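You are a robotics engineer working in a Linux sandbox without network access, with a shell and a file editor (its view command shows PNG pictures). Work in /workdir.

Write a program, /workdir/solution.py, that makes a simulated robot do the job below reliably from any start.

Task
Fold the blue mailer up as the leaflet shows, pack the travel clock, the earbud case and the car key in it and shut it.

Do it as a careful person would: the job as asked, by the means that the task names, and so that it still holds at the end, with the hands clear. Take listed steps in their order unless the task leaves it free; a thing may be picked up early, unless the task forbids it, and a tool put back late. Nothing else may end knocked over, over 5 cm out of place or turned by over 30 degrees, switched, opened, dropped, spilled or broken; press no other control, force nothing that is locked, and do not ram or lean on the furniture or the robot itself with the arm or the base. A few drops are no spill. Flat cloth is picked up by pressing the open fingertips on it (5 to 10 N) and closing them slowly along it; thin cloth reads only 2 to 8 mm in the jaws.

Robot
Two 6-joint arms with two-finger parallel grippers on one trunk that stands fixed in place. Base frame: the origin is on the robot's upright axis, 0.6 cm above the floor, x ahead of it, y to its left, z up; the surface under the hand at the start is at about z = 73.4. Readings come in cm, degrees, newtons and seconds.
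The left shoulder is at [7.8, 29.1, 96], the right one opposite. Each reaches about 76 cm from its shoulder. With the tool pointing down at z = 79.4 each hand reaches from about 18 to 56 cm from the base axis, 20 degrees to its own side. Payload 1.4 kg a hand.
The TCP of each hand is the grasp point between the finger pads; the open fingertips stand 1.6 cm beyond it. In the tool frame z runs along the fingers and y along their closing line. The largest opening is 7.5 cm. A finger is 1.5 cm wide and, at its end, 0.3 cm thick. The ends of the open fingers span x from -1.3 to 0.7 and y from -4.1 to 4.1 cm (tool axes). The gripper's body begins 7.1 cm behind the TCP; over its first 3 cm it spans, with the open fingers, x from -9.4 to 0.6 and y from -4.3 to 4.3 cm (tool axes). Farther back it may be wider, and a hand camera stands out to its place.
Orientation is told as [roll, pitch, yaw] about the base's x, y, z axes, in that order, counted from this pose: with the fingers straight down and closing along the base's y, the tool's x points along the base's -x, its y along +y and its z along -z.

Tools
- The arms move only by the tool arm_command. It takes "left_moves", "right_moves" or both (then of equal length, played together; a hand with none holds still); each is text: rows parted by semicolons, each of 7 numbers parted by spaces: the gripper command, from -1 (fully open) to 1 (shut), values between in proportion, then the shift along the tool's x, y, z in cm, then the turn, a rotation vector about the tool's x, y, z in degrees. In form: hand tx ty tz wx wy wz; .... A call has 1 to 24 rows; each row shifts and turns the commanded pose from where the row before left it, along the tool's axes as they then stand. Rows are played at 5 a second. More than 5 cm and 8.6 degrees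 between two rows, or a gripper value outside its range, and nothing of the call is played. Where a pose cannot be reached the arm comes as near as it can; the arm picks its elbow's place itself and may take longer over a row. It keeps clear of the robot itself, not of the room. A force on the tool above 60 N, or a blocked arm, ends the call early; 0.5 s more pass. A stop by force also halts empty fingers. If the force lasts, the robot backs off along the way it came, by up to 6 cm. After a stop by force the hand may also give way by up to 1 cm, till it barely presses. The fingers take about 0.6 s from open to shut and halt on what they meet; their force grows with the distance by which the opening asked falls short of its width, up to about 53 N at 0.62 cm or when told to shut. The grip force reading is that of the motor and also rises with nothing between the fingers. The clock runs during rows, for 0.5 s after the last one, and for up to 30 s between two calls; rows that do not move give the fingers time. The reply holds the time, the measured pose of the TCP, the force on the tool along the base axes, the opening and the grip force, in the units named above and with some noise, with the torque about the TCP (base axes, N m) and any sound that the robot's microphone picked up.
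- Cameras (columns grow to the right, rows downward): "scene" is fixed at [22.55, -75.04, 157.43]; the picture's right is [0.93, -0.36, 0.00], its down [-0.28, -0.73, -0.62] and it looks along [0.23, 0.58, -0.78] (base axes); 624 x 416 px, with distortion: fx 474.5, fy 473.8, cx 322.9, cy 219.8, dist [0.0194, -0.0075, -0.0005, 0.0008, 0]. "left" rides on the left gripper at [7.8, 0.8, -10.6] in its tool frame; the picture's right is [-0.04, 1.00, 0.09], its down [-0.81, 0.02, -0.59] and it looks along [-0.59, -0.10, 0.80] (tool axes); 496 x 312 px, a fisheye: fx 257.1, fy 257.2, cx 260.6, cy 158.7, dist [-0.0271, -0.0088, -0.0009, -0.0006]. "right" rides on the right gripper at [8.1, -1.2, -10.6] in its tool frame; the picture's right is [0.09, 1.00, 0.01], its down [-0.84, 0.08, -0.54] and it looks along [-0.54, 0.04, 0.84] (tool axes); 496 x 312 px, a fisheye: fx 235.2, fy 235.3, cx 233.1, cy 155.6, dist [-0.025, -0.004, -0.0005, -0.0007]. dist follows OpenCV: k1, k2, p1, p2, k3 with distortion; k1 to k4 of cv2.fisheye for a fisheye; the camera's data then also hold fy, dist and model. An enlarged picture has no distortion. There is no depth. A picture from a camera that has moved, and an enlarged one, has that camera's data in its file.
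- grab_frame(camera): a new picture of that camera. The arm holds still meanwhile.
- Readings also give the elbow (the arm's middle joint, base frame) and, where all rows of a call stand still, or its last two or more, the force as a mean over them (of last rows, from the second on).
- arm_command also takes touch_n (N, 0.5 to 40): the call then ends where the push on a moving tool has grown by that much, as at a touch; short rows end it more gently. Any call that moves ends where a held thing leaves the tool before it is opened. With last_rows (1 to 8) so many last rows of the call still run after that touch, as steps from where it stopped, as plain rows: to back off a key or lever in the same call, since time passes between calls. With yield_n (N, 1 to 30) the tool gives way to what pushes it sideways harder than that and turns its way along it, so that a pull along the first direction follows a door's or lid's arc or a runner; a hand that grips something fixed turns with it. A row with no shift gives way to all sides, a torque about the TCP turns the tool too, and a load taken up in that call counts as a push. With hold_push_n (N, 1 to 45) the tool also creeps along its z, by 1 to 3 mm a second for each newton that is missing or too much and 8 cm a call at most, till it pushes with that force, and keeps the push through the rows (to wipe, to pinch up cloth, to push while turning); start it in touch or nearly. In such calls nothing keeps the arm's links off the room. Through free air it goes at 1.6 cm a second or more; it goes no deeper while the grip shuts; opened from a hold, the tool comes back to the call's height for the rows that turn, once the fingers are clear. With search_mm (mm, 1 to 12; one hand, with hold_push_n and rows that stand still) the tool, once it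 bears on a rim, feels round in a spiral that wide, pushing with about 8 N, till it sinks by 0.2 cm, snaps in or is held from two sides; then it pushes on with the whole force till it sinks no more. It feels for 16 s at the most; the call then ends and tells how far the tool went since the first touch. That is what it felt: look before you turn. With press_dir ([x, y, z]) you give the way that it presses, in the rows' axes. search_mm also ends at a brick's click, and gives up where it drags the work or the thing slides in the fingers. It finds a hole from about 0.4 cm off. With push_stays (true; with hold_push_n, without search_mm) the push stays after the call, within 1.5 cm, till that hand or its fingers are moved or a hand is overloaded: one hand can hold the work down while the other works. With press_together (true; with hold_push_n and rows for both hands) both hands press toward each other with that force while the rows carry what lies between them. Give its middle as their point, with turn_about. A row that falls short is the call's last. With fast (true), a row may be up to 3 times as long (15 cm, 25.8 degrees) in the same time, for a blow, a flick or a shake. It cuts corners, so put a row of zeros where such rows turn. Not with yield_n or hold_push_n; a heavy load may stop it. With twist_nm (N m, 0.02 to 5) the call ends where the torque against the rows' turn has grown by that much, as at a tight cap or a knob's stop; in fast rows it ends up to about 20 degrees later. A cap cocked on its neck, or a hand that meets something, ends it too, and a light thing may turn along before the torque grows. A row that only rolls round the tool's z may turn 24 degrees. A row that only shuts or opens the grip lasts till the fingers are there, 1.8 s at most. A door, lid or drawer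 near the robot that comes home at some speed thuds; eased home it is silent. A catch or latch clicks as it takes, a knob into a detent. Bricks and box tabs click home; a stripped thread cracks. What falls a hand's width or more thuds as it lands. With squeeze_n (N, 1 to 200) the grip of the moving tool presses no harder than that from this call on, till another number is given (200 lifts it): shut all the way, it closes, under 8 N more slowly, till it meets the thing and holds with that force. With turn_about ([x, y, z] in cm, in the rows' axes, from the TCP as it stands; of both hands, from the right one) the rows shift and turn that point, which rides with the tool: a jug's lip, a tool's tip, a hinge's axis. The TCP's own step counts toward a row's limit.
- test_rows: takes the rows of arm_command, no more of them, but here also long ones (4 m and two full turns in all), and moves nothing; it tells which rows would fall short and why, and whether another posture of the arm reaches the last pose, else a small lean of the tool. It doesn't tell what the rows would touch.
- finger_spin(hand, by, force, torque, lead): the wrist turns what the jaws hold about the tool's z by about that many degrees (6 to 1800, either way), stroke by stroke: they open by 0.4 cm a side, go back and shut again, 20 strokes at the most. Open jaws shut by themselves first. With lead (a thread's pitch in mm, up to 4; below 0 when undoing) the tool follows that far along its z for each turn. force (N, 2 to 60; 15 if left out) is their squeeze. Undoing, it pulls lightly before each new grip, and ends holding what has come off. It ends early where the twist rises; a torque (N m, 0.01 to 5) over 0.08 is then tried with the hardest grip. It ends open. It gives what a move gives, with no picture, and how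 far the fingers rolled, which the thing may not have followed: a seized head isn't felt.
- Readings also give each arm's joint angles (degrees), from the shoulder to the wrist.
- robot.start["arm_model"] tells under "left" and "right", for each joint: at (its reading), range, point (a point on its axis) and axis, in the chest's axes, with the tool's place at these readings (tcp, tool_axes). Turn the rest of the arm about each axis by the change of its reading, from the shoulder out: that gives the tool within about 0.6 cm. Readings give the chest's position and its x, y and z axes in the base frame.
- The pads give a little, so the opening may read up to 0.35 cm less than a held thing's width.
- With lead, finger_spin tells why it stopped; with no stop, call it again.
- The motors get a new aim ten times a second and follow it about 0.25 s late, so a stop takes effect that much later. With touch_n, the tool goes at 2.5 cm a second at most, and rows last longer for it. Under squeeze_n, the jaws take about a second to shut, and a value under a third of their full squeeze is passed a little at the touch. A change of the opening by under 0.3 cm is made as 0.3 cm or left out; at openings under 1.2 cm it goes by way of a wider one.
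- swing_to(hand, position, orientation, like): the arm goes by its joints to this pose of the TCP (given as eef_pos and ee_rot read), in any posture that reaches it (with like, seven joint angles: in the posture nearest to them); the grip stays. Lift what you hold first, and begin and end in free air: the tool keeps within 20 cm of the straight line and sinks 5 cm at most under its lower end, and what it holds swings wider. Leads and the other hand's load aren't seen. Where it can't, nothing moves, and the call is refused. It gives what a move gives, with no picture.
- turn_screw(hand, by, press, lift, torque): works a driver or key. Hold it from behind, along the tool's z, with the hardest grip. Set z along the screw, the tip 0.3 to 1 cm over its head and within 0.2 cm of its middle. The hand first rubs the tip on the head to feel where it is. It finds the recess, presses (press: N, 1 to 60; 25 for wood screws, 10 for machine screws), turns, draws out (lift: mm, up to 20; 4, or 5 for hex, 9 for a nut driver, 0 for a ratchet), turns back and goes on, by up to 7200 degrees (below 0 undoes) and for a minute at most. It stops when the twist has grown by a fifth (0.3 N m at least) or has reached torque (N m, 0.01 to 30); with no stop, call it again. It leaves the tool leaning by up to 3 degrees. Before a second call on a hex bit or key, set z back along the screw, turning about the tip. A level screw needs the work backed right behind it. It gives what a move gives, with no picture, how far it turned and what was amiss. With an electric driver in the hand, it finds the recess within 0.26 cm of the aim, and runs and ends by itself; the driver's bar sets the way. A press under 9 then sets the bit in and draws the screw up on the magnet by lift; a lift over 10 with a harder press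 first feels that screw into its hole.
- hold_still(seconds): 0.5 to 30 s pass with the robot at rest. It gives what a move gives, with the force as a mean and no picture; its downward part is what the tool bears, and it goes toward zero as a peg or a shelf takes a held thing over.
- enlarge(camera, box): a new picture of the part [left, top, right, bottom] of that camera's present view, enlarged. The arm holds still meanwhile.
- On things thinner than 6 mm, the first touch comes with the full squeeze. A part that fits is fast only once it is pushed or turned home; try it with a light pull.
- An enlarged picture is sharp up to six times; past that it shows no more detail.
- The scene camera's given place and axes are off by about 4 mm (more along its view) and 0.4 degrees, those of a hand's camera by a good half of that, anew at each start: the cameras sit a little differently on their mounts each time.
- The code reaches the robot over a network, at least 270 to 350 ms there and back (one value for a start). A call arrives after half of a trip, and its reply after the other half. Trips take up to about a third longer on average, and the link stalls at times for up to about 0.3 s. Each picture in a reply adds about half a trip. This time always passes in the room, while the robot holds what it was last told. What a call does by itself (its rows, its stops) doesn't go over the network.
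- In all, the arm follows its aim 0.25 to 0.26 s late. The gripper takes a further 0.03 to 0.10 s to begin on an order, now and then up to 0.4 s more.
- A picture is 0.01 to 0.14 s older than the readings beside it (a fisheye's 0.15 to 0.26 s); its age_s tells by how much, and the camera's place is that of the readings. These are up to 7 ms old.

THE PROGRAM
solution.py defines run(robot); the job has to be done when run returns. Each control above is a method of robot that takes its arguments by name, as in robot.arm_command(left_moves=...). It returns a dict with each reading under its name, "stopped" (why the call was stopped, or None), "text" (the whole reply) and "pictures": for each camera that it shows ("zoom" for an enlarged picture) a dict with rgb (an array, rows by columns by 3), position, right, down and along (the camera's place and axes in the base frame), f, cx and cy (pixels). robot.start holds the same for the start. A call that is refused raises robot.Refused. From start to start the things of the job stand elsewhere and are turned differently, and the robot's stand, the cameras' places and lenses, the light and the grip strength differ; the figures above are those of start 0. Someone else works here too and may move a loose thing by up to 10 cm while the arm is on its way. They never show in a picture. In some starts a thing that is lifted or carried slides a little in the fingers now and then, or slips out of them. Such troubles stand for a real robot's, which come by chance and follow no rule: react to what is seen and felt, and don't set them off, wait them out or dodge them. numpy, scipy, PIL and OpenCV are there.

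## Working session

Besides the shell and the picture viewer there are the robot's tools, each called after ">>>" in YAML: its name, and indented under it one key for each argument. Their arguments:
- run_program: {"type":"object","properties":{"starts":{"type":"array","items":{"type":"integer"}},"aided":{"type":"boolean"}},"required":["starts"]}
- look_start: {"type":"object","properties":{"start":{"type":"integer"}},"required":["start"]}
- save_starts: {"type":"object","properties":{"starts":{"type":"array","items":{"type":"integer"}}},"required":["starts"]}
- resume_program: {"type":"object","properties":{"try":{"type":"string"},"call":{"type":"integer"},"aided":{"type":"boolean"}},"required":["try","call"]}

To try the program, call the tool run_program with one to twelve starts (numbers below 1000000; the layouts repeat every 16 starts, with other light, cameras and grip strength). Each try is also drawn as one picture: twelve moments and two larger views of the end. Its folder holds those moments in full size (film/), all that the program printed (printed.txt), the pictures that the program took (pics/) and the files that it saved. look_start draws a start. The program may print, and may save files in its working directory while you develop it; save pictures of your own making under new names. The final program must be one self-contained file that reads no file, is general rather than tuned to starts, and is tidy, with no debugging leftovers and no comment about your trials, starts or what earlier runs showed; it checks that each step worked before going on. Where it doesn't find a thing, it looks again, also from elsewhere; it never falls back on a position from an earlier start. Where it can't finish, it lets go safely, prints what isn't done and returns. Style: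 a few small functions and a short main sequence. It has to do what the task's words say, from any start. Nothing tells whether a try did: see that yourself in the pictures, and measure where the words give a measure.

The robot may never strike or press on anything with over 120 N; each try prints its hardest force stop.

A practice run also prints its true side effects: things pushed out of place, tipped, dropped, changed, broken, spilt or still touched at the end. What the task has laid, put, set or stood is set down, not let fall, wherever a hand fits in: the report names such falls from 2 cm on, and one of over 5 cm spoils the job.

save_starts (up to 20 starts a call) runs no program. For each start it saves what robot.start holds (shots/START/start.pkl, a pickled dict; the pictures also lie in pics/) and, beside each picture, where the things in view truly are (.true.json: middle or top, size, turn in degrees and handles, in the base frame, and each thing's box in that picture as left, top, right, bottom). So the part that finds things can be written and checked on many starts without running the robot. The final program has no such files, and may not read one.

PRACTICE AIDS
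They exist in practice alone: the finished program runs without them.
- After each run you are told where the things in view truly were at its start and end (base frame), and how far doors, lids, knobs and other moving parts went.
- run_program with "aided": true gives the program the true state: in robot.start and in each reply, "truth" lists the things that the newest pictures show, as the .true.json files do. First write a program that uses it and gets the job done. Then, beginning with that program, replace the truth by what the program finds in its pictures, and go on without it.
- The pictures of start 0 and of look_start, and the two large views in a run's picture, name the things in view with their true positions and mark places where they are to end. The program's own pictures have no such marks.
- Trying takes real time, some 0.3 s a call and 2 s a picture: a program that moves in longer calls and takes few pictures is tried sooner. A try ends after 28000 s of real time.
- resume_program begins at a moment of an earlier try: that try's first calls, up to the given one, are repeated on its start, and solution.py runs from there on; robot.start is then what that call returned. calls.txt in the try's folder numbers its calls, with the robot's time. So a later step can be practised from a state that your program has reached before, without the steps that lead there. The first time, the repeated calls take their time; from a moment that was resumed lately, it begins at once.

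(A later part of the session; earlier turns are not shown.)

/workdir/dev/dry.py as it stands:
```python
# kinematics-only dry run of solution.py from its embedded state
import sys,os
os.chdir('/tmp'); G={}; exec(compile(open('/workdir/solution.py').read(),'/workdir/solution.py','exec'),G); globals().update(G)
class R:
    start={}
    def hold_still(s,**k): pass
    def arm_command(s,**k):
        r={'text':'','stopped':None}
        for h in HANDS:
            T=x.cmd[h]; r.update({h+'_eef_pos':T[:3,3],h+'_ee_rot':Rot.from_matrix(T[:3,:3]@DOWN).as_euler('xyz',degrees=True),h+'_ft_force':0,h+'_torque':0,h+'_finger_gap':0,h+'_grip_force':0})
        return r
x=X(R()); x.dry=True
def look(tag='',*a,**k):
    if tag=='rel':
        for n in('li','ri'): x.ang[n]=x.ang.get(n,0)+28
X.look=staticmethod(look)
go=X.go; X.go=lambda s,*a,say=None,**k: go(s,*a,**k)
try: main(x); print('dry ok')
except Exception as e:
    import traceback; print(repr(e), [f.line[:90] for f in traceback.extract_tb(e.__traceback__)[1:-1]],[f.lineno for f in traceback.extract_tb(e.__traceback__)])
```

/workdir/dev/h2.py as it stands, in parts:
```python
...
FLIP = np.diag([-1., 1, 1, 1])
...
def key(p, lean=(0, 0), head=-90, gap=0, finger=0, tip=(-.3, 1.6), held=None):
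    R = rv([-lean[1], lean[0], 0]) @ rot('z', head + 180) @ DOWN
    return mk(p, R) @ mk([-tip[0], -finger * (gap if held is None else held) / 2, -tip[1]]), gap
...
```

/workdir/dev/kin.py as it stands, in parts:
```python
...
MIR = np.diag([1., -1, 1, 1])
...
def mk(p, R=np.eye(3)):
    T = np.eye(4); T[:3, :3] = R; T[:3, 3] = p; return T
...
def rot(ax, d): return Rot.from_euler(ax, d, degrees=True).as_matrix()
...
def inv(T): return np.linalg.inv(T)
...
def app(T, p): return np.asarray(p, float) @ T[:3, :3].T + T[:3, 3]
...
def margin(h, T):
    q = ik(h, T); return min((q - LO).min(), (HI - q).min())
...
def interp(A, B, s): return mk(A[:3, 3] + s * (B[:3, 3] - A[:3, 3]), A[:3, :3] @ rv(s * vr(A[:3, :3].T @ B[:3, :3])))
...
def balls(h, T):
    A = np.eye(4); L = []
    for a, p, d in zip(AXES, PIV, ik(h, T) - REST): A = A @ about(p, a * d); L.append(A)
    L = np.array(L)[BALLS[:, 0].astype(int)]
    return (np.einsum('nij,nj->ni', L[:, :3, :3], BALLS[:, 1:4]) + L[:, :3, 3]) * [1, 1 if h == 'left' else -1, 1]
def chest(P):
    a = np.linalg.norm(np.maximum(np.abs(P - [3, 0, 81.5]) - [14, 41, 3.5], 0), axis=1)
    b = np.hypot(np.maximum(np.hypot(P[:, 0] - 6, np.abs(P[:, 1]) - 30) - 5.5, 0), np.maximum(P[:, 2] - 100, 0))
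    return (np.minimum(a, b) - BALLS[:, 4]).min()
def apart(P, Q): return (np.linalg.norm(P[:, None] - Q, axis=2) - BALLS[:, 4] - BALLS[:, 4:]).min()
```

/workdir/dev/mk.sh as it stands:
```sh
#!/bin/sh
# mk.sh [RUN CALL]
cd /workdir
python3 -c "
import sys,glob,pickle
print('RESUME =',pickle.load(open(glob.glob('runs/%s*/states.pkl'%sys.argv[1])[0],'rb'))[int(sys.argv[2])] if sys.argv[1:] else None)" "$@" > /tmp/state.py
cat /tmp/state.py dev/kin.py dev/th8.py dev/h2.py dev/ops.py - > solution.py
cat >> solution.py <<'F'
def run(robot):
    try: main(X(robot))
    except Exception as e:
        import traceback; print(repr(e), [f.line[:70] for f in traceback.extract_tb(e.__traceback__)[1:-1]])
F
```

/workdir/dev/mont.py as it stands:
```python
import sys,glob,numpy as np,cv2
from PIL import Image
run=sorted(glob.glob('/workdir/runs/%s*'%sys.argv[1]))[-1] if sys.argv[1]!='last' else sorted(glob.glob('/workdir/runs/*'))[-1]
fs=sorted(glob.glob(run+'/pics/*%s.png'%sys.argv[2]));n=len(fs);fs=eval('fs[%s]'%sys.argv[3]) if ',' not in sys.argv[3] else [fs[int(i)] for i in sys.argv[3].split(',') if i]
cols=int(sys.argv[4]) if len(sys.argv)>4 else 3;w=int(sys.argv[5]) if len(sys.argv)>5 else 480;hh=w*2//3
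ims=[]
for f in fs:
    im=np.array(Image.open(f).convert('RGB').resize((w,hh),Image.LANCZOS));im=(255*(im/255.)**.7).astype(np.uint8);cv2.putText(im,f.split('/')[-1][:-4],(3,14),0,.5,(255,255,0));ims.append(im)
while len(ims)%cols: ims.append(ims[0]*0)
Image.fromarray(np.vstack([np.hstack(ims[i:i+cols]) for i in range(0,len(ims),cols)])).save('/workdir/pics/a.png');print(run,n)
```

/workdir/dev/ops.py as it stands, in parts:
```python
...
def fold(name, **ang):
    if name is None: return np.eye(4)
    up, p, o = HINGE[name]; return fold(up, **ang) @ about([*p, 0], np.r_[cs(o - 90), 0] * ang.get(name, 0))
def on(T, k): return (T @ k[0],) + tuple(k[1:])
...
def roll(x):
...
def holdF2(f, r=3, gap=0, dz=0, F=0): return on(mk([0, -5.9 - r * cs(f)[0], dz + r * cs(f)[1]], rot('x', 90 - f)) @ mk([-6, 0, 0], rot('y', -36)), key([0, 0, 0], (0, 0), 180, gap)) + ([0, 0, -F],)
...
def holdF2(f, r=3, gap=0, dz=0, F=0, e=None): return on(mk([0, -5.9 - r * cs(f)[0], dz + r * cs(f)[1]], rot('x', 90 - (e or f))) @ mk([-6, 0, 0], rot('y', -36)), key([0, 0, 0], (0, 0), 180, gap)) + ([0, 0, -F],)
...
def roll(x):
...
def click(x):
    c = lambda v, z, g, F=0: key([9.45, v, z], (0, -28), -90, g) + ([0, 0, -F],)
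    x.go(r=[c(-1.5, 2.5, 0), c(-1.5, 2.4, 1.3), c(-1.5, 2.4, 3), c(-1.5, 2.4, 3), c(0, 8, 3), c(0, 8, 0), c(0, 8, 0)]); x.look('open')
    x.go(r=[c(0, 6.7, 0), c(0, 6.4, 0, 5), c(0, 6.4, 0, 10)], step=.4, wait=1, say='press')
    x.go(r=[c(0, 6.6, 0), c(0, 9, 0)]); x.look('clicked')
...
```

>>> resume_program:
  try: "053_start8"
  call: 172
  aided: true

```text
start 8: the program ran to its end; ended at 360 s after 25 calls; force stops 0; side effects: lp box right side is still touched; lp box right inner is still touched; picture: runs/054_start8/film.png
truly, at the start (base frame, cm): blue mailer middle [40.1, 9.6, 73.5], turned -112.0 degrees; travel clock middle [52.6, 41.3, 74.2], turned -87.0 degrees; blue mailer inside top [40.5, 9.4, 73.7], turned -112.0 degrees; earbud case middle [25.8, 42.6, 74.5], turned -94.0 degrees; car key middle [44.0, -30.2, 74.2], turned -148.0 degrees; blue mailer left front ear middle [36.5, 24.2, 73.5], turned to -0.0 degrees (shut 90.0, open 0.0); blue mailer left wall top middle [46.4, 24.8, 73.5], turned to 0.0 degrees (shut 90.0, open 0.0); blue mailer left inner wall middle [47.7, 28.0, 73.5], turned to 0.0 degrees (shut 90.0, open 0.0); blue mailer left outer wall middle [45.1, 21.6, 73.5], turned to -0.0 degrees (shut 90.0, open 0.0); blue mailer front wall middle [31.8, 13.0, 73.5], turned to 0.0 degrees (shut 90.0, open 0.0); blue mailer left back ear middle [53.0, 17.4, 73.5], turned to 0.0 degrees (shut 90.0, open 0.0); blue mailer right inner wall middle [32.6, -8.9, 73.5], turned to 0.0 degrees (shut 90.0, open 0.0); blue mailer right front ear middle [27.3, 1.7, 73.5], turned to -0.0 degrees (shut 90.0, open 0.0); blue mailer back wall middle [48.5, 6.1, 73.5], turned to -0.0 degrees (shut 90.0, open 0.0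); blue mailer right wall top middle [33.9, -5.7, 73.5], turned to 0.0 degrees (shut 90.0, open 0.0); blue mailer right outer wall middle [35.2, -2.5, 73.5], turned to -0.0 degrees (shut 90.0, open 0.0)
truly, at the end (base frame, cm): blue mailer middle [39.8, -0.9, 73.5], turned -92.0 degrees; travel clock middle [52.6, 41.3, 74.2], turned -87.0 degrees; blue mailer inside top [40.2, -0.9, 73.7], turned -92.0 degrees; earbud case middle [25.8, 42.6, 74.5], turned -94.0 degrees; car key middle [44.0, -30.2, 74.2], turned -148.0 degrees; blue mailer right front ear middle [36.2, -10.3, 76.6], turned to 89.6 degrees (shut 90.0, open 0.0); blue mailer right outer wall middle [39.5, -10.8, 76.7], turned to 89.9 degrees (shut 90.0, open 0.0); blue mailer right inner wall middle [39.5, -10.1, 76.7], turned to 87.4 degrees (shut 90.0, open 0.0); blue mailer right wall top middle [39.5, -10.4, 79.8], turned to 93.0 degrees (shut 90.0, open 0.0); blue mailer right back ear middle [42.9, -10.6, 76.6], turned to 89.6 degrees (shut 90.0, open 0.0); blue mailer left inner wall middle [40.5, 16.0, 80.2], turned to 32.5 degrees (shut 90.0, open 0.0); blue mailer front wall middle [33.9, -0.7, 76.7], turned to 88.7 degrees (shut 90.0, open 0.0); blue mailer left lid wing middle [46.6, 9.8, 85.6], turned to 0.6 degrees (shut 90.0, open 0.0); blue mailer left wall top middle [40.5, 14.5, 77.1], turned to 0.7 degrees (shut 90.0, open 0.0); blue mailer right lid wing middle [45.7, -12.2, 85.6], turned to 1.3 degrees (shut 90.0, open 0.0); blue mailer back wall middle [45.9, -1.2, 76.7], turned to 87.7 degrees (shut 90.0, open 0.0)
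truly, parts that move: blue mailer left front ear turns from 90 (shut) to 0 (open) degrees: -0 at the start, -0 to 152.4 on the way, 82.8 at the end; blue mailer left wall top turns from 90 (shut) to 0 (open) degrees: 0 at the start, -4.5 to 1.2 on the way, 0.7 at the end; blue mailer left inner wall turns from 90 (shut) to 0 (open) degrees: 0 at the start, 0 to 61 on the way, 32.5 at the end; blue mailer left outer wall turns from 90 (shut) to 0 (open) degrees: -0 at the start, -0 to 71.2 on the way, 71.2 at the end; blue mailer front wall turns from 90 (shut) to 0 (open) degrees: 0 at the start, 0 to 90 on the way, 88.7 at the end; blue mailer left back ear turns from 90 (shut) to 0 (open) degrees: 0 at the start, -37 to 140.3 on the way, 87.3 at the end; blue mailer right inner wall turns from 90 (shut) to 0 (open) degrees: 0 at the start, 0 to 87.5 on the way, 87.4 at the end; blue mailer right front ear turns from 90 (shut) to 0 (open) degrees: -0 at the start, -0 to 89.6 on the way, 89.6 at the end
LOOK flat [39.6  -0.54] 73.5 -91.2 tilt 0 li=24 lt=-2 #175
LOOK at [39.5 -0.7] 73.5 -91.1 tilt 0  #177
   90 r tip [10.37  1.86  3.01] lag [ 0.2  0.4 -0.2  0.1  0.   0.6] F [0.6, 0.2, -0.2] T [0.02, 0.05, 0.01] gap 0.0 39.7
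LOOK  [39.47 -0.7 ] 73.5 -90.9 tilt 0 lbe=84 #179
   top r tip [6.12 3.49 3.13] lag [-0.   0.3 -0.  -0.6  0.7  0.3] F [-0.9, 1.5, 0.5] T [-0.01, -0.04, 0.01] gap 0.0 38.8
LOOK  [39.62 -0.76] 73.5 -91.4 tilt 0 B=89 lbe=140 #181
LOOK rbe [39.62 -0.74] 73.5 -91.4 tilt 0 lbe=74 #183
LOOK at [39.6 -0.7] 73.5 -91.1 tilt 0  #185
   90 r tip [10.58 -1.62  3.05] lag [ 0.   0.6 -0.2  0.3 -0.3  0.8] F [-1.0, 2.1, 0.5] T [0.03, -0.03, 0.0] gap 0.0 39.1
LOOK  [39.7  -0.94] 73.5 -91.7 tilt 0 lfe=78 #187
   top r tip [ 6.2  -3.27  3.12] lag [ 0.3  0.4 -0.   0.3 -0.5  0.6] F [-0.9, 1.0, 0.9] T [0.0, 0.03, -0.03] gap 0.0 38.8
LOOK  [39.68 -0.92] 73.5 -91.4 tilt 0 lfe=152 #189
LOOK rfe [39.62 -0.86] 73.5 -91.4 tilt 0 lfe=81 #191
   grip r tip [19.09 -1.48  1.14] lag [ 0.   0.1 -0.  -0.5 -0.1  0.3] F [1.0, 0.7, 0.5] T [-0.04, 0.02, 0.02] gap 0.22 51.5
LOOK grip [39.67 -0.81] 73.5 -91.3 tilt 0 li=32 lt=1 #193
   o r tip [11.71 -1.63  9.46] lag [-0.1  1.  -0.   1.2 -0.5 -0.1] F [-3.0, 3.2, 0.7] T [0.06, -0.26, -0.06] gap 0.22 51.4
LOOK  [39.77 -1.  ] 73.6 -92.0 tilt 0 F=89 lbe=87 lfe=88 li=15 lo=71 #195
LOOK free [39.81 -0.94] 73.5 -92.1 tilt 0 B=88 lfe=83 li=32 #197
```

```bash
cd /workdir/dev && cat > /tmp/m.py <<'E'
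def main(x):
    roll(x); click(x)
    x.go(r=[key([22, 0, 16], (15, -10), -90)]); x.look('done')
E
./mk.sh 054 197 < /tmp/m.py && python3 dry.py
```

```text
   CLEAR chest 5.0 arms -1.0
   CLEAR chest 5.0 arms -1.2
dry ok
```

>>> resume_program:
  try: "054_start8"
  call: 197
  aided: true

```text
start 8: the program ran to its end; ended at 386 s after 17 calls; force stops 0; side effects: lp box right side is still touched; lp box right inner is still touched; picture: runs/055_start8/film.png
truly, at the start (base frame, cm): blue mailer middle [40.1, 9.6, 73.5], turned -112.0 degrees; travel clock middle [52.6, 41.3, 74.2], turned -87.0 degrees; blue mailer inside top [40.5, 9.4, 73.7], turned -112.0 degrees; earbud case middle [25.8, 42.6, 74.5], turned -94.0 degrees; car key middle [44.0, -30.2, 74.2], turned -148.0 degrees; blue mailer left front ear middle [36.5, 24.2, 73.5], turned to -0.0 degrees (shut 90.0, open 0.0); blue mailer left wall top middle [46.4, 24.8, 73.5], turned to 0.0 degrees (shut 90.0, open 0.0); blue mailer left inner wall middle [47.7, 28.0, 73.5], turned to 0.0 degrees (shut 90.0, open 0.0); blue mailer left outer wall middle [45.1, 21.6, 73.5], turned to -0.0 degrees (shut 90.0, open 0.0); blue mailer front wall middle [31.8, 13.0, 73.5], turned to 0.0 degrees (shut 90.0, open 0.0); blue mailer left back ear middle [53.0, 17.4, 73.5], turned to 0.0 degrees (shut 90.0, open 0.0); blue mailer right inner wall middle [32.6, -8.9, 73.5], turned to 0.0 degrees (shut 90.0, open 0.0); blue mailer right front ear middle [27.3, 1.7, 73.5], turned to -0.0 degrees (shut 90.0, open 0.0); blue mailer back wall middle [48.5, 6.1, 73.5], turned to -0.0 degrees (shut 90.0, open 0.0); blue mailer right wall top middle [33.9, -5.7, 73.5], turned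 to 0.0 degrees (shut 90.0, open 0.0); blue mailer right outer wall middle [35.2, -2.5, 73.5], turned to -0.0 degrees (shut 90.0, open 0.0)
truly, at the end (base frame, cm): blue mailer middle [39.8, -0.5, 73.6], turned -92.0 degrees; travel clock middle [52.6, 41.3, 74.2], turned -87.0 degrees; blue mailer inside top [40.2, -0.5, 73.7], turned -92.0 degrees; earbud case middle [25.8, 42.6, 74.5], turned -94.0 degrees; car key middle [44.0, -30.2, 74.2], turned -148.0 degrees; blue mailer right front ear middle [36.2, -9.9, 76.7], turned to 89.5 degrees (shut 90.0, open 0.0); blue mailer right outer wall middle [39.5, -10.4, 76.8], turned to 89.6 degrees (shut 90.0, open 0.0); blue mailer right inner wall middle [39.5, -9.7, 76.7], turned to 87.6 degrees (shut 90.0, open 0.0); blue mailer right wall top middle [39.5, -10.0, 79.9], turned to 92.8 degrees (shut 90.0, open 0.0); blue mailer right back ear middle [42.9, -10.1, 76.7], turned to 89.5 degrees (shut 90.0, open 0.0); blue mailer front wall middle [33.9, -0.3, 76.7], turned to 88.8 degrees (shut 90.0, open 0.0); blue mailer right lid wing middle [45.7, -11.7, 85.7], turned to 1.3 degrees (shut 90.0, open 0.0); blue mailer left inner wall middle [40.4, 16.6, 80.0], turned to 32.5 degrees (shut 90.0, open 0.0); blue mailer back wall middle [45.9, -0.7, 76.7], turned to 87.8 degrees (shut 90.0, open 0.0); blue mailer left lid wing middle [46.5, 10.3, 85.6], turned to 0.6 degrees (shut 90.0, open 0.0); blue mailer lid middle [46.2, -0.7, 85.6], turned to 0.9 degrees (shut 90.0, open 0.0)
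truly, parts that move: blue mailer left front ear turns from 90 (shut) to 0 (open) degrees: -0 at the start, -0 to 152.4 on the way, 82.7 at the end; blue mailer left wall top turns from 90 (shut) to 0 (open) degrees: 0 at the start, -4.5 to 0.7 on the way, 0.7 at the end; blue mailer left inner wall turns from 90 (shut) to 0 (open) degrees: 0 at the start, 0 to 61 on the way, 32.5 at the end; blue mailer left outer wall turns from 90 (shut) to 0 (open) degrees: -0 at the start, -0 to 71.2 on the way, 31.6 at the end; blue mailer front wall turns from 90 (shut) to 0 (open) degrees: 0 at the start, 0 to 90 on the way, 88.8 at the end; blue mailer left back ear turns from 90 (shut) to 0 (open) degrees: 0 at the start, -37 to 140.3 on the way, 81.1 at the end; blue mailer right inner wall turns from 90 (shut) to 0 (open) degrees: 0 at the start, 0 to 87.6 on the way, 87.6 at the end; blue mailer right front ear turns from 90 (shut) to 0 (open) degrees: -0 at the start, -0 to 90 on the way, 89.5 at the end
LOOK at [39.82 -0.9 ] 73.5 -92.0 tilt 0 lo=32 #199
   up r tip [11.33 -1.36  8.23] lag [-0.   0.4 -0.  -0.7  0.1  0.4] F [0.7, 0.5, -0.5] T [-0.01, -0.02, -0.01] gap 4.51 0.1
LOOK  [39.83 -0.87] 73.5 -92.0 tilt 0 lbe=81 #201
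   CLEAR chest 5.0 arms -1.0
   t r tip [ 8.34 -1.41  3.76] lag [ 0.2  0.3  0.1 -0.9 -0.2  0.1] F [-0.9, 1.6, 0.2] T [-0.02, -0.02, -0.01] gap 4.51 0.0
LOOK  [39.82 -0.85] 73.5 -92.1 tilt 0  #203
   CLEAR chest 5.0 arms -1.1
   cage r tip [ 9.86 -1.47  2.76] lag [ 0.   0.4 -0.1 -0.2  0.1  0.7] F [1.3, -1.0, 0.0] T [0.0, -0.02, 0.04] gap 1.09 0.1
LOOK  [39.82 -0.83] 73.5 -92.1 tilt 0  #205
   shut r tip [ 9.65 -1.4   2.78] lag [ 0.1  0.2 -0.  -0.9  0.2  0.7] F [-0.6, -0.9, 0.7] T [0.29, -0.17, 0.08] gap 0.22 50.5
LOOK  [39.87 -0.53] 73.6 -92.1 tilt 0 lfe=89 #207
LOOK open [39.87 -0.5 ] 73.6 -92.0 tilt 0 lfe=83 #209
   press r tip [10.89 -2.13  5.25] lag [ 0.3  0.2  0.2 -0.8 -0.4  0.5] F [0.0, -0.1, 0.8] T [0.01, -0.01, -0.01] gap 0.0 37.6
LOOK clicked [39.83 -0.53] 73.6 -92.0 tilt 0  #212
LOOK done [39.81 -0.52] 73.6 -91.9 tilt 0  #214
```

```bash
cd /workdir/dev && cat > /tmp/a.py <<'E'
RESUME=None
for f in ('kin','th8','h2','ops'): exec(open(f+'.py').read())
for X0 in (39,42):
  M=mk([X0,0,73.5],rot('z',-90))
  for lv in (-10,-20,-28,-36,-44):
    H=M@key([-9.48,-1.5,3],(0,lv),-90,0)[0]
    print(X0,lv,'margin %.0f chest %.1f'%(margin('left',H),chest(balls('left',H))),[ '%.1f'%apart(balls('left',H),balls('right',M@key([6,-1.5,3.5],(lu,wv),-90,4.5,1)[0])) for lu in (0,-6) for wv in(-20,-28,-36)])
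  H=M@holdF2(90)[0]
  print('F2',[ '%.1f'%apart(balls('left',H),balls('right',M@key([6,-1.5,3.5],(lu,wv),-90,4.5,1)[0])) for lu in (0,-6) for wv in(-20,-28,-36)])
E
python3 /tmp/a.py
```

```text
39 -10 margin 57 chest 8.3 ['2.9', '4.2', '5.9', '0.9', '2.4', '4.4']
39 -20 margin 58 chest 6.0 ['2.1', '2.5', '3.6', '-0.2', '0.3', '1.7']
39 -28 margin 50 chest 4.8 ['2.4', '1.9', '2.3', '0.2', '-0.4', '0.2']
39 -36 margin 43 chest 3.8 ['3.5', '2.3', '1.9', '1.5', '0.1', '-0.4']
39 -44 margin 36 chest 3.2 ['5.2', '3.5', '2.3', '3.5', '1.5', '0.1']
F2 ['5.8', '5.6', '5.5', '4.3', '4.2', '4.6']
42 -10 margin 54 chest 11.2 ['3.4', '4.6', '6.3', '1.3', '2.8', '4.7']
42 -20 margin 65 chest 9.0 ['2.6', '3.0', '4.1', '0.3', '0.8', '2.1']
42 -28 margin 56 chest 7.8 ['2.9', '2.5', '2.9', '0.7', '0.2', '0.7']
42 -36 margin 48 chest 6.8 ['4.0', '2.9', '2.5', '2.0', '0.7', '0.2']
42 -44 margin 41 chest 6.2 ['5.6', '4.0', '2.9', '3.9', '2.0', '0.7']
F2 ['5.8', '5.6', '5.5', '4.8', '4.6', '4.6']
```

```bash
cd /workdir/dev && cat >> ops.py <<'E'
def holdS(z=3, g=0, F=0): return key([-9.48, -3.5, z], (0, -12), -90, g) + ([0, 0, -F],)
E
cat > /tmp/m.py <<'E'
def main(x):
    x.go(l=[key([-9.48, -1.5, 3], (0, -28), -90, 3)] * 3 + [holdS(3, 3)] + [holdS()] * 5 + [holdS(F=5)])
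    roll(x); click(x)
    x.go(r=[key([22, 0, 16], (15, -10), -90)]); x.look('done')
E
./mk.sh 055 199 < /tmp/m.py && python3 dry.py
```

```text
   CLEAR chest 5.0 arms 1.4
   CLEAR chest 5.0 arms 1.3
dry ok
```

>>> resume_program:
  try: "055_start8"
  call: 199
  aided: true

```text
start 8: the program ran to its end; ended at 395 s after 18 calls; force stops 0; side effects: lp box right side is still touched; lp box right inner is still touched; picture: runs/056_start8/film.png
truly, at the start (base frame, cm): blue mailer middle [40.1, 9.6, 73.5], turned -112.0 degrees; travel clock middle [52.6, 41.3, 74.2], turned -87.0 degrees; blue mailer inside top [40.5, 9.4, 73.7], turned -112.0 degrees; earbud case middle [25.8, 42.6, 74.5], turned -94.0 degrees; car key middle [44.0, -30.2, 74.2], turned -148.0 degrees; blue mailer left front ear middle [36.5, 24.2, 73.5], turned to -0.0 degrees (shut 90.0, open 0.0); blue mailer left wall top middle [46.4, 24.8, 73.5], turned to 0.0 degrees (shut 90.0, open 0.0); blue mailer left inner wall middle [47.7, 28.0, 73.5], turned to 0.0 degrees (shut 90.0, open 0.0); blue mailer left outer wall middle [45.1, 21.6, 73.5], turned to -0.0 degrees (shut 90.0, open 0.0); blue mailer front wall middle [31.8, 13.0, 73.5], turned to 0.0 degrees (shut 90.0, open 0.0); blue mailer left back ear middle [53.0, 17.4, 73.5], turned to 0.0 degrees (shut 90.0, open 0.0); blue mailer right inner wall middle [32.6, -8.9, 73.5], turned to 0.0 degrees (shut 90.0, open 0.0); blue mailer right front ear middle [27.3, 1.7, 73.5], turned to -0.0 degrees (shut 90.0, open 0.0); blue mailer back wall middle [48.5, 6.1, 73.5], turned to -0.0 degrees (shut 90.0, open 0.0); blue mailer right wall top middle [33.9, -5.7, 73.5], turned to 0.0 degrees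 (shut 90.0, open 0.0); blue mailer right outer wall middle [35.2, -2.5, 73.5], turned to -0.0 degrees (shut 90.0, open 0.0)
truly, at the end (base frame, cm): blue mailer middle [39.9, -0.8, 73.5], turned -92.0 degrees; travel clock middle [52.6, 41.3, 74.2], turned -87.0 degrees; blue mailer inside top [40.3, -0.8, 73.7], turned -92.0 degrees; earbud case middle [25.8, 42.6, 74.5], turned -94.0 degrees; car key middle [44.0, -30.2, 74.2], turned -148.0 degrees; blue mailer right front ear middle [36.2, -10.2, 76.6], turned to 89.5 degrees (shut 90.0, open 0.0); blue mailer right inner wall middle [39.6, -10.0, 76.7], turned to 88.7 degrees (shut 90.0, open 0.0); blue mailer right outer wall middle [39.5, -10.6, 76.7], turned to 89.8 degrees (shut 90.0, open 0.0); blue mailer right wall top middle [39.5, -10.3, 79.8], turned to 91.8 degrees (shut 90.0, open 0.0); blue mailer right back ear middle [42.9, -10.4, 76.6], turned to 89.5 degrees (shut 90.0, open 0.0); blue mailer front wall middle [34.0, -0.6, 76.6], turned to 88.7 degrees (shut 90.0, open 0.0); blue mailer right lid wing middle [45.6, -12.1, 85.6], turned to 1.3 degrees (shut 90.0, open 0.0); blue mailer back wall middle [45.9, -1.0, 76.7], turned to 88.2 degrees (shut 90.0, open 0.0); blue mailer left lid wing middle [46.5, 10.0, 85.6], turned to 0.6 degrees (shut 90.0, open 0.0); blue mailer left wall top middle [40.5, 13.1, 78.7], turned to 26.1 degrees (shut 90.0, open 0.0); blue mailer left inner wall middle [40.4, 10.5, 80.6], turned to 73.1 degrees (shut 90.0, open 0.0)
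truly, parts that move: blue mailer left front ear turns from 90 (shut) to 0 (open) degrees: -0 at the start, -0 to 90.1 on the way, 85.7 at the end; blue mailer left wall top turns from 90 (shut) to 0 (open) degrees: 0 at the start, 0 to 54.5 on the way, 26.1 at the end; blue mailer left inner wall turns from 90 (shut) to 0 (open) degrees: 0 at the start, 0 to 129.6 on the way, 73.1 at the end; blue mailer left outer wall turns from 90 (shut) to 0 (open) degrees: -0 at the start, -0 to 90.5 on the way, 50.5 at the end; blue mailer front wall turns from 90 (shut) to 0 (open) degrees: 0 at the start, 0 to 88.7 on the way, 88.7 at the end; blue mailer left back ear turns from 90 (shut) to 0 (open) degrees: 0 at the start, 0 to 90.1 on the way, 85.3 at the end; blue mailer right inner wall turns from 90 (shut) to 0 (open) degrees: 0 at the start, 0 to 88.7 on the way, 88.7 at the end; blue mailer right front ear turns from 90 (shut) to 0 (open) degrees: -0 at the start, -0 to 89.6 on the way, 89.5 at the end
LOOK at [39.87 -0.83] 73.5 -92.1 tilt 0 lbe=81 lo=30 ri=89 rt=92 #202
   up r tip [11.43 -1.45  8.27] lag [-0.1  0.5  0.  -0.1  0.3  0.1] F [-2.5, 2.2, 1.2] T [-0.03, 0.0, -0.05] gap 4.54 0.0
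LOOK  [39.87 -0.83] 73.5 -92.0 tilt 0 lbe=88 lfe=88 li=68 lo=74 lt=6 #204
   CLEAR chest 5.1 arms 1.3
   t r tip [ 7.87 -1.41  4.04] lag [ 0.1 -0.2  0.3 -1.5 -0.2 -0.1] F [-1.1, 1.3, 1.6] T [-0.03, 0.02, 0.0] gap 4.54 0.1
LOOK  [39.87 -0.83] 73.5 -92.1 tilt 0 lbe=89 lfe=89 li=125 lo=87 lt=11 #206
   CLEAR chest 5.1 arms 1.2
   cage r tip [ 9.17 -1.2   3.21] lag [ 0.3 -0.3  0.4 -1.9 -0.7  0.5] F [-1.1, -3.0, 4.8] T [0.29, -0.05, 0.08] gap 1.31 21.7
LOOK  [39.87 -0.8 ] 73.5 -92.0 tilt 0 li=128 lo=90 lt=42 #208
   shut r tip [ 9.32 -1.19  3.07] lag [ 0.3 -0.1  0.3 -1.2 -0.7 -0.2] F [-0.4, -3.7, 4.1] T [0.89, -0.06, 0.0] gap 0.86 43.8
LOOK  [39.87 -0.8 ] 73.5 -92.0 tilt 0 li=124 lt=54 #210
LOOK open [39.9 -0.8] 73.5 -92.3 tilt 0 lbe=86 lfe=87 li=81 lo=58 lt=27 #212
   press r tip [ 9.97 -0.67  6.41] lag [ 1.6 -0.7  1.5 -2.6 -4.   0.9] F [-4.5, 1.8, 26.1] T [0.05, 0.1, -0.01] gap 0.0 39.5
LOOK clicked [39.9 -0.8] 73.5 -92.3 tilt 0 lbe=85 li=73 lo=50 lt=26 #215
LOOK done [39.89 -0.79] 73.5 -92.1 tilt 0  #217
```

```bash
cd /workdir/dev && cat > /tmp/m.py <<'E'
def main(x):
    c = lambda z, g, F=0: key([9.5, 3, z], (0, -47), -90, g) + ([0, 0, -F, .07 * F, 0, 0],)
    x.go(r=[key([9.5, -1.5, 2.8], (0, -28), -90, 1.7)] * 3)
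    x.go(r=[c(2.4, 1.7)], step=1, say='lean'); x.look()
    x.go(r=[c(2.4, 0)] * 6, squeeze_n=6, say='sq'); x.look()
    for z, F in ((1.7, 0), (1.3, 4), (1.1, 10), (1.1, 16)):
        r = x.go(r=[c(z, 0, F)], step=.3, wait=1, say='press'); x.look()
        if r.get('heard'): break
    x.go(r=[c(1.5, 0), c(1.7, 3), c(1.7, 3), c(1.7, 3), c(5, 3), key([9.5, -1.5, 9], (0, -28), -90, 3)], squeeze_n=200); x.look('open')
E
./mk.sh 056 210 < /tmp/m.py && python3 dry.py
```

```text
dry ok
```

>>> resume_program:
  try: "056_start8"
  call: 210
  aided: true

```text
start 8: the program ran to its end; ended at 403 s after 15 calls; force stops 0; side effects: lp box right side is still touched; lp box right inner is still touched; picture: runs/057_start8/film.png
truly, at the start (base frame, cm): blue mailer middle [40.1, 9.6, 73.5], turned -112.0 degrees; travel clock middle [52.6, 41.3, 74.2], turned -87.0 degrees; blue mailer inside top [40.5, 9.4, 73.7], turned -112.0 degrees; earbud case middle [25.8, 42.6, 74.5], turned -94.0 degrees; car key middle [44.0, -30.2, 74.2], turned -148.0 degrees; blue mailer left front ear middle [36.5, 24.2, 73.5], turned to -0.0 degrees (shut 90.0, open 0.0); blue mailer left wall top middle [46.4, 24.8, 73.5], turned to 0.0 degrees (shut 90.0, open 0.0); blue mailer left inner wall middle [47.7, 28.0, 73.5], turned to 0.0 degrees (shut 90.0, open 0.0); blue mailer left outer wall middle [45.1, 21.6, 73.5], turned to -0.0 degrees (shut 90.0, open 0.0); blue mailer front wall middle [31.8, 13.0, 73.5], turned to 0.0 degrees (shut 90.0, open 0.0); blue mailer left back ear middle [53.0, 17.4, 73.5], turned to 0.0 degrees (shut 90.0, open 0.0); blue mailer right inner wall middle [32.6, -8.9, 73.5], turned to 0.0 degrees (shut 90.0, open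 0.0); blue mailer right front ear middle [27.3, 1.7, 73.5], turned to -0.0 degrees (shut 90.0, open 0.0); blue mailer back wall middle [48.5, 6.1, 73.5], turned to -0.0 degrees (shut 90.0, open 0.0); blue mailer right wall top middle [33.9, -5.7, 73.5], turned to 0.0 degrees (shut 90.0, open 0.0); blue mailer right outer wall middle [35.2, -2.5, 73.5], turned to -0.0 degrees (shut 90.0, open 0.0)
truly, at the end (base frame, cm): blue mailer middle [40.6, -0.9, 73.5], turned -95.0 degrees; travel clock middle [52.6, 41.3, 74.2], turned -87.0 degrees; blue mailer inside top [41.0, -0.9, 73.7], turned -95.0 degrees; earbud case middle [25.8, 42.6, 74.5], turned -94.0 degrees; car key middle [44.0, -30.2, 74.2], turned -148.0 degrees; blue mailer right front ear middle [36.5, -10.1, 76.6], turned to 89.5 degrees (shut 90.0, open 0.0); blue mailer left wall top middle [41.4, 8.6, 79.8], turned to 85.7 degrees (shut 90.0, open 0.0); blue mailer right inner wall middle [39.8, -10.1, 76.7], turned to 88.8 degrees (shut 90.0, open 0.0); blue mailer right outer wall middle [39.8, -10.7, 76.7], turned to 89.7 degrees (shut 90.0, open 0.0); blue mailer right wall top middle [39.8, -10.4, 79.8], turned to 91.7 degrees (shut 90.0, open 0.0); blue mailer left front ear middle [38.1, 8.9, 76.6], turned to 89.5 degrees (shut 90.0, open 0.0); blue mailer left inner wall middle [41.4, 8.2, 76.8], turned to 93.6 degrees (shut 90.0, open 0.0); blue mailer left outer wall middle [41.5, 8.9, 76.7], turned to 89.6 degrees (shut 90.0, open 0.0); blue mailer right back ear middle [43.1, -10.7, 76.6], turned to 89.5 degrees (shut 90.0, open 0.0); blue mailer left lid wing middle [47.6, 9.6, 85.6], turned to 0.6 degrees (shut 90.0, open 0.0); blue mailer left back ear middle [44.8, 8.3, 76.6],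 turned to 89.5 degrees (shut 90.0, open 0.0)
truly, parts that move: blue mailer left front ear turns from 90 (shut) to 0 (open) degrees: -0 at the start, -0 to 90.1 on the way, 89.5 at the end; blue mailer left wall top turns from 90 (shut) to 0 (open) degrees: 0 at the start, 0 to 85.7 on the way, 85.7 at the end; blue mailer left inner wall turns from 90 (shut) to 0 (open) degrees: 0 at the start, 0 to 129.6 on the way, 93.6 at the end; blue mailer left outer wall turns from 90 (shut) to 0 (open) degrees: -0 at the start, -0 to 90.5 on the way, 89.6 at the end; blue mailer front wall turns from 90 (shut) to 0 (open) degrees: 0 at the start, 0 to 88.8 on the way, 88.8 at the end; blue mailer left back ear turns from 90 (shut) to 0 (open) degrees: 0 at the start, 0 to 90.1 on the way, 89.5 at the end; blue mailer right inner wall turns from 90 (shut) to 0 (open) degrees: 0 at the start, 0 to 88.8 on the way, 88.8 at the end; blue mailer right front ear turns from 90 (shut) to 0 (open) degrees: -0 at the start, -0 to 89.6 on the way, 89.5 at the end
   lean r tip [9.05 2.43 1.94] lag [-0.5 -0.4 -0.4 -2.4  2.1 -1.2] F [-1.5, -1.5, 1.5] T [-0.02, 0.09, -0.05] gap 1.76 1.1
LOOK  [40.3 -0.8] 73.5 -94.1 tilt 0 li=126 lt=44 #213
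   sq r tip [9.18 2.2  1.93] lag [-0.8 -0.2 -0.4 -1.8  2.2 -1. ] F [-3.5, -1.4, 0.2] T [0.05, 0.02, 0.0] gap 1.22 5.9
LOOK  [40.57 -0.9 ] 73.5 -95.0 tilt 0 li=124 lt=51 #215
   press r tip [9.42 2.34 1.58] lag [-0.6  0.  -0.1 -0.8  2.1 -1.1] F [-11.0, 0.0, 14.0] T [0.35, 0.34, 0.1] gap 0.93 7.9
LOOK  [40.79 -0.95] 73.5 -95.9 tilt 0 li=120 lt=59 #217
   press r tip [9.61 1.81 1.  ] lag [-0.3 -0.3  0.5 -1.7  0.5 -0. ] F [-18.9, 1.8, 33.9] T [0.55, 1.06, 0.32] gap 0.9 6.5
LOOK  [40.79 -0.96] 73.5 -96.4 tilt 0 li=116 lt=64 #219
   press r tip [9.67 1.69 0.78] lag [ 0.8 -1.   1.7 -3.6 -2.4  0.5] F [-18.8, -0.8, 34.3] T [0.6, 0.75, 0.41] gap 0.9 6.3
LOOK  [40.84 -0.98] 73.5 -96.2 tilt 0 li=110 lt=70 #221
   !! None ['heard: click, click']
   press r tip [9.68 1.6  0.44] lag [ 1.9 -1.9  2.4 -5.4 -5.4  0.8] F [-18.0, 0.1, 43.0] T [0.48, 1.29, 0.28] gap 0.93 7.5
LOOK  [40.87 -0.98] 73.5 -96.2 tilt 0 li=95 lo=90 lt=85 #223
LOOK open [40.63 -0.9 ] 73.5 -95.0 tilt 0 li=94 #225
```

```bash
cd /workdir && python3 dev/mont.py 057 zoom 0,5 2 700
```

```text
/workdir/runs/057_start8 8
```

View /workdir/pics/a.png

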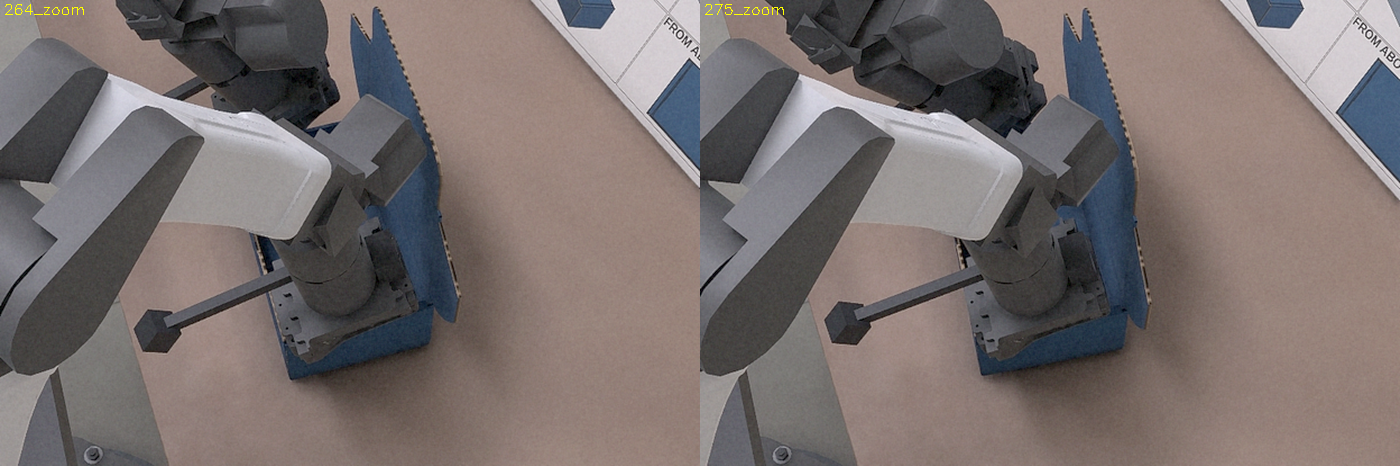

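```bash
cd /workdir && for s in 1 2 5 8; do grep -h LOOK runs/020_start$s/printed.txt | cut -c1-150; echo; done; grep -n -A8 "HALF" dev/util.py | head -30
```

```text
LOOK start [38.74  1.19] 74.9 134.1 tilt 0 
LOOK  [38.74  1.19] 74.9 134.1 tilt 0 
LOOK  [38.74  1.18] 74.9 134.1 tilt 0 
LOOK  [38.76  4.44] 74.9 135.8 tilt 0 
LOOK  [36.52  4.78] 74.9 136.0 tilt 0 

LOOK start [40.96 -8.5 ] 74.6 155.6 tilt 0 
LOOK  [40.96 -8.5 ] 74.6 155.6 tilt 0 
LOOK  [40.96 -8.48] 74.6 155.7 tilt 0 
LOOK  [ 41.04 -11.64] 74.6 153.1 tilt 0 
LOOK  [ 39.98 -12.1 ] 74.6 153.4 tilt 0 

LOOK start [40.41  3.35] 74.9 67.3 tilt 0 
LOOK  [40.41  3.35] 74.9 67.3 tilt 0 
LOOK  [40.44  3.36] 74.9 67.4 tilt 0 
LOOK  [40.58  4.6 ] 74.9 68.1 tilt 0 
LOOK  [40.6   4.84] 74.9 68.5 tilt 0 

LOOK start [40.14  9.58] 73.5 -112.4 tilt 0 
LOOK  [40.14  9.58] 73.5 -112.4 tilt 0 
LOOK  [40.14  9.58] 73.5 -112.4 tilt 0 
LOOK  [40.16 11.76] 73.5 -113.1 tilt 0 
LOOK  [40.1 11.8] 73.5 -113.3 tilt 0 

30:HALF=[(0,-11.14),(0.55,-11.28),(0.92,-11.66),(1.05,-12.19),(9.61,-12.19),(9.63,-11.98),(12.5,-11.84),(15.03,-10.44),(15.03,-6.66),(14.6,-6.24),(14.6,-6.06),(16.25,-6.06),(16.25,-5.66),(22.96,-5.32),
31-(22.96,5.32),(16.25,5.66),(16.25,6.06),(14.6,6.06),(14.6,6.24),(15.03,6.66),(15.03,10.44),(12.5,11.84),(9.6,12.02),(9.6,12.67),(10.6,13.08),(11.7,13.95),(13,15.45),(14.14,17.38),(14.14,21.15),(8.8,23.03),(8.79,23.79),(8.26,23.79),(8.26,27.3),(7.97,28.35),(7.1,29.18),(6.05,29.43),(0,29.43)]
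32:OUT=np.array(HALF+[(-u,v) for u,v in HALF[-2:0:-1]])
33-def boxpose(T):
34-    """precise pose from the pivots"""
35-    P={'back wall':(0,5.9),'front wall':(0,-5.9),'lid':(0,12.21),'tuck flap':(0,23.67)}
36-    for s,n in((-1,'left'),(1,'right')):
37-        P.update({n+' back ear':(9.48*s,9.12),n+' front ear':(9.48*s,-9.1),n+' inner wall':(16.82*s,0),n+' wall top':(16.12*s,0),n+' outer wall':(9.83*s,0),n+' lid wing':(8.69*s,17.8)})
38-    A=[(0,0)];B=[T['blue mailer']['centre'][:2]]
39-    for n,p in P.items():
40-        if 'blue mailer '+n in T: A.append(p);B.append(T['blue mailer '+n]['pivot'][:2])
```

```bash
cd /workdir/dev && cat >> ops.py <<'E'
def holdL(l, gap=0, out=0, B=88): return on(fold('lid', B=B, lid=l) @ inv(fold('B', B=90)), key([5.2 + .87 * out, 5.75, 13.6 + .5 * out], (60, 0), 180, gap))
def wing(x, B=88):
    T = fold('B', B=B) @ inv(fold('B', B=90))
    def k(w, off=0, out=0):
        p = app(fold('rw', B=90, rw=w), [12.7, 19.5, -.25 - off]) + [.87 * out, 0, .5 * out]
        return on(T, key(p, (60, 0), 180, max(0, np.interp(w, [100, 160], [7.6, 6.3]) - p[1]), -1))
    x.go(r=[k(0, 1.5, 8), k(0, 1.5)]); x.look('at')
    x.go(r=[k(w) for w in np.linspace(0, 90, 9)], say='90'); x.look()
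    x.go(r=[k(w) for w in np.linspace(90, 155, 7)], say='155'); x.look()
    x.go(r=[holdL(0)], wait=3, say='shut', squeeze_n=200); x.look()
E
cat > /tmp/m.py <<'E'
def main(x):
    x.go(r=key([22, 0, 16], (35, -10), -120))
    wing(x)
    x.go(r=[holdL(0, 3)] * 3 + [holdL(0, 3, 8)]); x.look('free')
E
./mk.sh 057 225 < /tmp/m.py && python3 dry.py
```

```text
dry ok
```

>>> resume_program:
  try: "057_start8"
  call: 225
  aided: true

```text
start 8: the program ran to its end; ended at 419 s after 11 calls; force stops 0; side effects: lp box right side is still touched; lp box right inner is still touched; picture: runs/058_start8/film.png
truly, at the start (base frame, cm): blue mailer middle [40.1, 9.6, 73.5], turned -112.0 degrees; travel clock middle [52.6, 41.3, 74.2], turned -87.0 degrees; blue mailer inside top [40.5, 9.4, 73.7], turned -112.0 degrees; earbud case middle [25.8, 42.6, 74.5], turned -94.0 degrees; car key middle [44.0, -30.2, 74.2], turned -148.0 degrees; blue mailer left front ear middle [36.5, 24.2, 73.5], turned to -0.0 degrees (shut 90.0, open 0.0); blue mailer left wall top middle [46.4, 24.8, 73.5], turned to 0.0 degrees (shut 90.0, open 0.0); blue mailer left inner wall middle [47.7, 28.0, 73.5], turned to 0.0 degrees (shut 90.0, open 0.0); blue mailer left outer wall middle [45.1, 21.6, 73.5], turned to -0.0 degrees (shut 90.0, open 0.0); blue mailer front wall middle [31.8, 13.0, 73.5], turned to 0.0 degrees (shut 90.0, open 0.0); blue mailer left back ear middle [53.0, 17.4, 73.5], turned to 0.0 degrees (shut 90.0, open 0.0); blue mailer right inner wall middle [32.6, -8.9, 73.5], turned to 0.0 degrees (shut 90.0, open 0.0); blue mailer right front ear middle [27.3, 1.7, 73.5], turned to -0.0 degrees (shut 90.0, open 0.0); blue mailer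 back wall middle [48.5, 6.1, 73.5], turned to -0.0 degrees (shut 90.0, open 0.0); blue mailer right wall top middle [33.9, -5.7, 73.5], turned to 0.0 degrees (shut 90.0, open 0.0); blue mailer right outer wall middle [35.2, -2.5, 73.5], turned to -0.0 degrees (shut 90.0, open 0.0)
truly, at the end (base frame, cm): blue mailer middle [40.2, -0.8, 73.6], turned -93.0 degrees; travel clock middle [52.6, 41.3, 74.2], turned -87.0 degrees; earbud case middle [25.8, 42.6, 74.5], turned -94.0 degrees; car key middle [44.0, -30.2, 74.2], turned -148.0 degrees; blue mailer right front ear middle [36.5, -10.2, 76.6], turned to 89.5 degrees (shut 90.0, open 0.0); blue mailer right outer wall middle [39.8, -10.7, 76.7], turned to 89.6 degrees (shut 90.0, open 0.0); blue mailer right inner wall middle [39.8, -10.0, 76.7], turned to 88.0 degrees (shut 90.0, open 0.0); blue mailer right wall top middle [39.8, -10.4, 79.8], turned to 92.4 degrees (shut 90.0, open 0.0); blue mailer left lid wing middle [44.4, 7.4, 85.8], turned to 93.9 degrees (shut 90.0, open 0.0); blue mailer front wall middle [34.3, -0.5, 76.7], turned to 89.3 degrees (shut 90.0, open 0.0); blue mailer right lid wing middle [45.8, -12.2, 85.6], turned to 1.3 degrees (shut 90.0, open 0.0); blue mailer back wall middle [46.2, -1.1, 76.8], turned to 89.5 degrees (shut 90.0, open 0.0); blue mailer left wall top middle [40.7, 8.7, 80.0], turned to 85.7 degrees (shut 90.0, open 0.0); blue mailer tuck flap middle [46.9, -1.3, 94.1], turned to -5.5 degrees (shut 90.0, open 0.0); blue mailer lid middle [46.4, -1.2, 85.6], turned to -1.2 degrees (shut 90.0, open 0.0); blue mailer left outer wall middle [40.7, 9.0, 76.9], turned to 89.6 degrees (shut 90.0, open 0.0)
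truly, parts that move: blue mailer left front ear turns from 90 (shut) to 0 (open) degrees: -0 at the start, -0 to 90.1 on the way, 89.5 at the end; blue mailer left wall top turns from 90 (shut) to 0 (open) degrees: 0 at the start, 0 to 85.7 on the way, 85.7 at the end; blue mailer left inner wall turns from 90 (shut) to 0 (open) degrees: 0 at the start, 0 to 126.1 on the way, 93.6 at the end; blue mailer left outer wall turns from 90 (shut) to 0 (open) degrees: -0 at the start, -0 to 90.5 on the way, 89.6 at the end; blue mailer front wall turns from 90 (shut) to 0 (open) degrees: 0 at the start, 0 to 89.3 on the way, 89.3 at the end; blue mailer left back ear turns from 90 (shut) to 0 (open) degrees: 0 at the start, 0 to 0 on the way, 0 at the end; blue mailer right inner wall turns from 90 (shut) to 0 (open) degrees: 0 at the start, 0 to 88.8 on the way, 88 at the end; blue mailer right front ear turns from 90 (shut) to 0 (open) degrees: -0 at the start, -0 to 90 on the way, 89.5 at the end
LOOK at [40.52 -0.82] 73.5 -94.3 tilt 0 B=89 #228
   90 r tip [ 9.5   5.43 13.66] lag [ 0.2  0.6  0.  -0.4 -0.2  0.8] F [2.2, 2.7, -0.5] T [-0.02, 0.0, -0.09] gap 5.57 0.1
LOOK  [40.22 -0.74] 73.8 -92.6 tilt 2 flap=-7 lw=81 ri=88 rt=93 #230
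   155 r tip [ 5.75  5.72 13.64] lag [ 0.1  0.6 -0.  -0.2  0.1  0.4] F [-1.0, 3.6, 0.8] T [0.03, -0.02, -0.04] gap 2.46 0.4
LOOK  [40.3 -0.8] 73.8 -92.9 tilt 2 lid=-2 lw=148 #232
   shut r tip [ 5.8   6.14 13.7 ] lag [-0.1  0.6  0.1 -0.5  0.1  0.4] F [-3.8, 4.3, 1.6] T [0.1, 0.08, -0.62] gap 0.58 51.0
LOOK  [40.22 -0.79] 73.8 -92.7 tilt 2 flap=-6 lw=172 #234
LOOK free [40.22 -0.8 ] 73.6 -92.7 tilt 1 lid=-1 lw=94 #236
```

```bash
cd /workdir/dev && cat >> ops.py <<'E'
def holdL(l, gap=0, out=0, B=88): return on(fold('lid', B=B, lid=l) @ inv(fold('B', B=90)), key([5.8 + .84 * out, 5.75 + .3 * gap, 14.5 + .54 * out], (57, 0), 180, gap))
def mir(k): return (FLIP @ k[0] @ MIR,) + tuple(k[1:])
def close(x):
    S = np.linspace(0, 52, 11)
    x.go(l=[mir(holdL(a)) for a in S], r=[holdL(a) for a in S], wait=1, say='lid'); x.look()
    x.go(r=[holdL(52, 2.2)] * 3 + [holdL(52, 2.2, 7)]); x.look('out')
    def k(l, f, off=0): return key(app(fold('flap', B=88, lid=l, flap=f), [2, 26.4, -.3 - off]), (25, np.interp(l + f, [45, 160], [-8, -35])), -160)
    x.go(r=[key([12, -4, 19], (30, -15), -160), k(52, -6, 3), k(52, -6, 1)]); x.look('at')
    x.go(r=[k(52, f) for f in np.linspace(-6, 110, 12)], wait=1, say='flap'); x.look()
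    S = np.linspace(52, 71, 7)
    x.go(l=[mir(holdL(a)) for a in S], r=[k(a, 110) for a in S], wait=1, say='in'); x.look()
    t = lambda l, off=0, F=0: key(app(fold('lid', B=88, lid=l), [2, 21.5, -.2 - off]), (20, -25), -160) + ([0, 0, -F],)
    x.go(r=[k(71, 100, 1), on(mk([0, -4, 0]), t(71, 3)), t(71, 2), t(71)], say='top'); x.look()
    x.go(l=[mir(holdL(71, 2.2))] * 3 + [mir(holdL(71, 2.2, 7))]); x.look('out')
    x.go(r=[t(a) for a in np.linspace(71, 92, 6)] + [t(92, 0, 5)], wait=1, say='shut'); x.look()
    x.go(r=[t(92), t(92, 1), t(92, 6)], wait=5); x.look('free')
E
cat > /tmp/m.py <<'E'
def main(x):
    x.go(r=[holdL(0, 1.5)] * 3 + [holdL(0)] * 3); x.look('regrip')
    x.go(l=[holdS(3, 3)] * 3 + [holdS(9, 3)]); x.flip = False
    x.go(r=key([22, 0, 16], (35, -10), -120)); x.look()
    wing(x); close(x)
E
./mk.sh 058 234 < /tmp/m.py && python3 dry.py
```

```text
   margin left -10.4 (6, [16.0, 51.0, 149.0, -98.0, 45.0, 96.0]) 7
Exception('unreachable') ['wing(x); close(x)', "x.go(l=[mir(holdL(a)) for a in S], r=[k(a, 110) for a in S], wait=1, say='in'); x.look()", 'go=X.go; X.go=lambda s,*a,say=None,**k: go(s,*a,**k)', 'R = {h: s.rows(h, p if isinstance(p, list) else [p], step, turn, s.M if M is None else M) '] [18, 419, 409, 17, 140, 136]
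```

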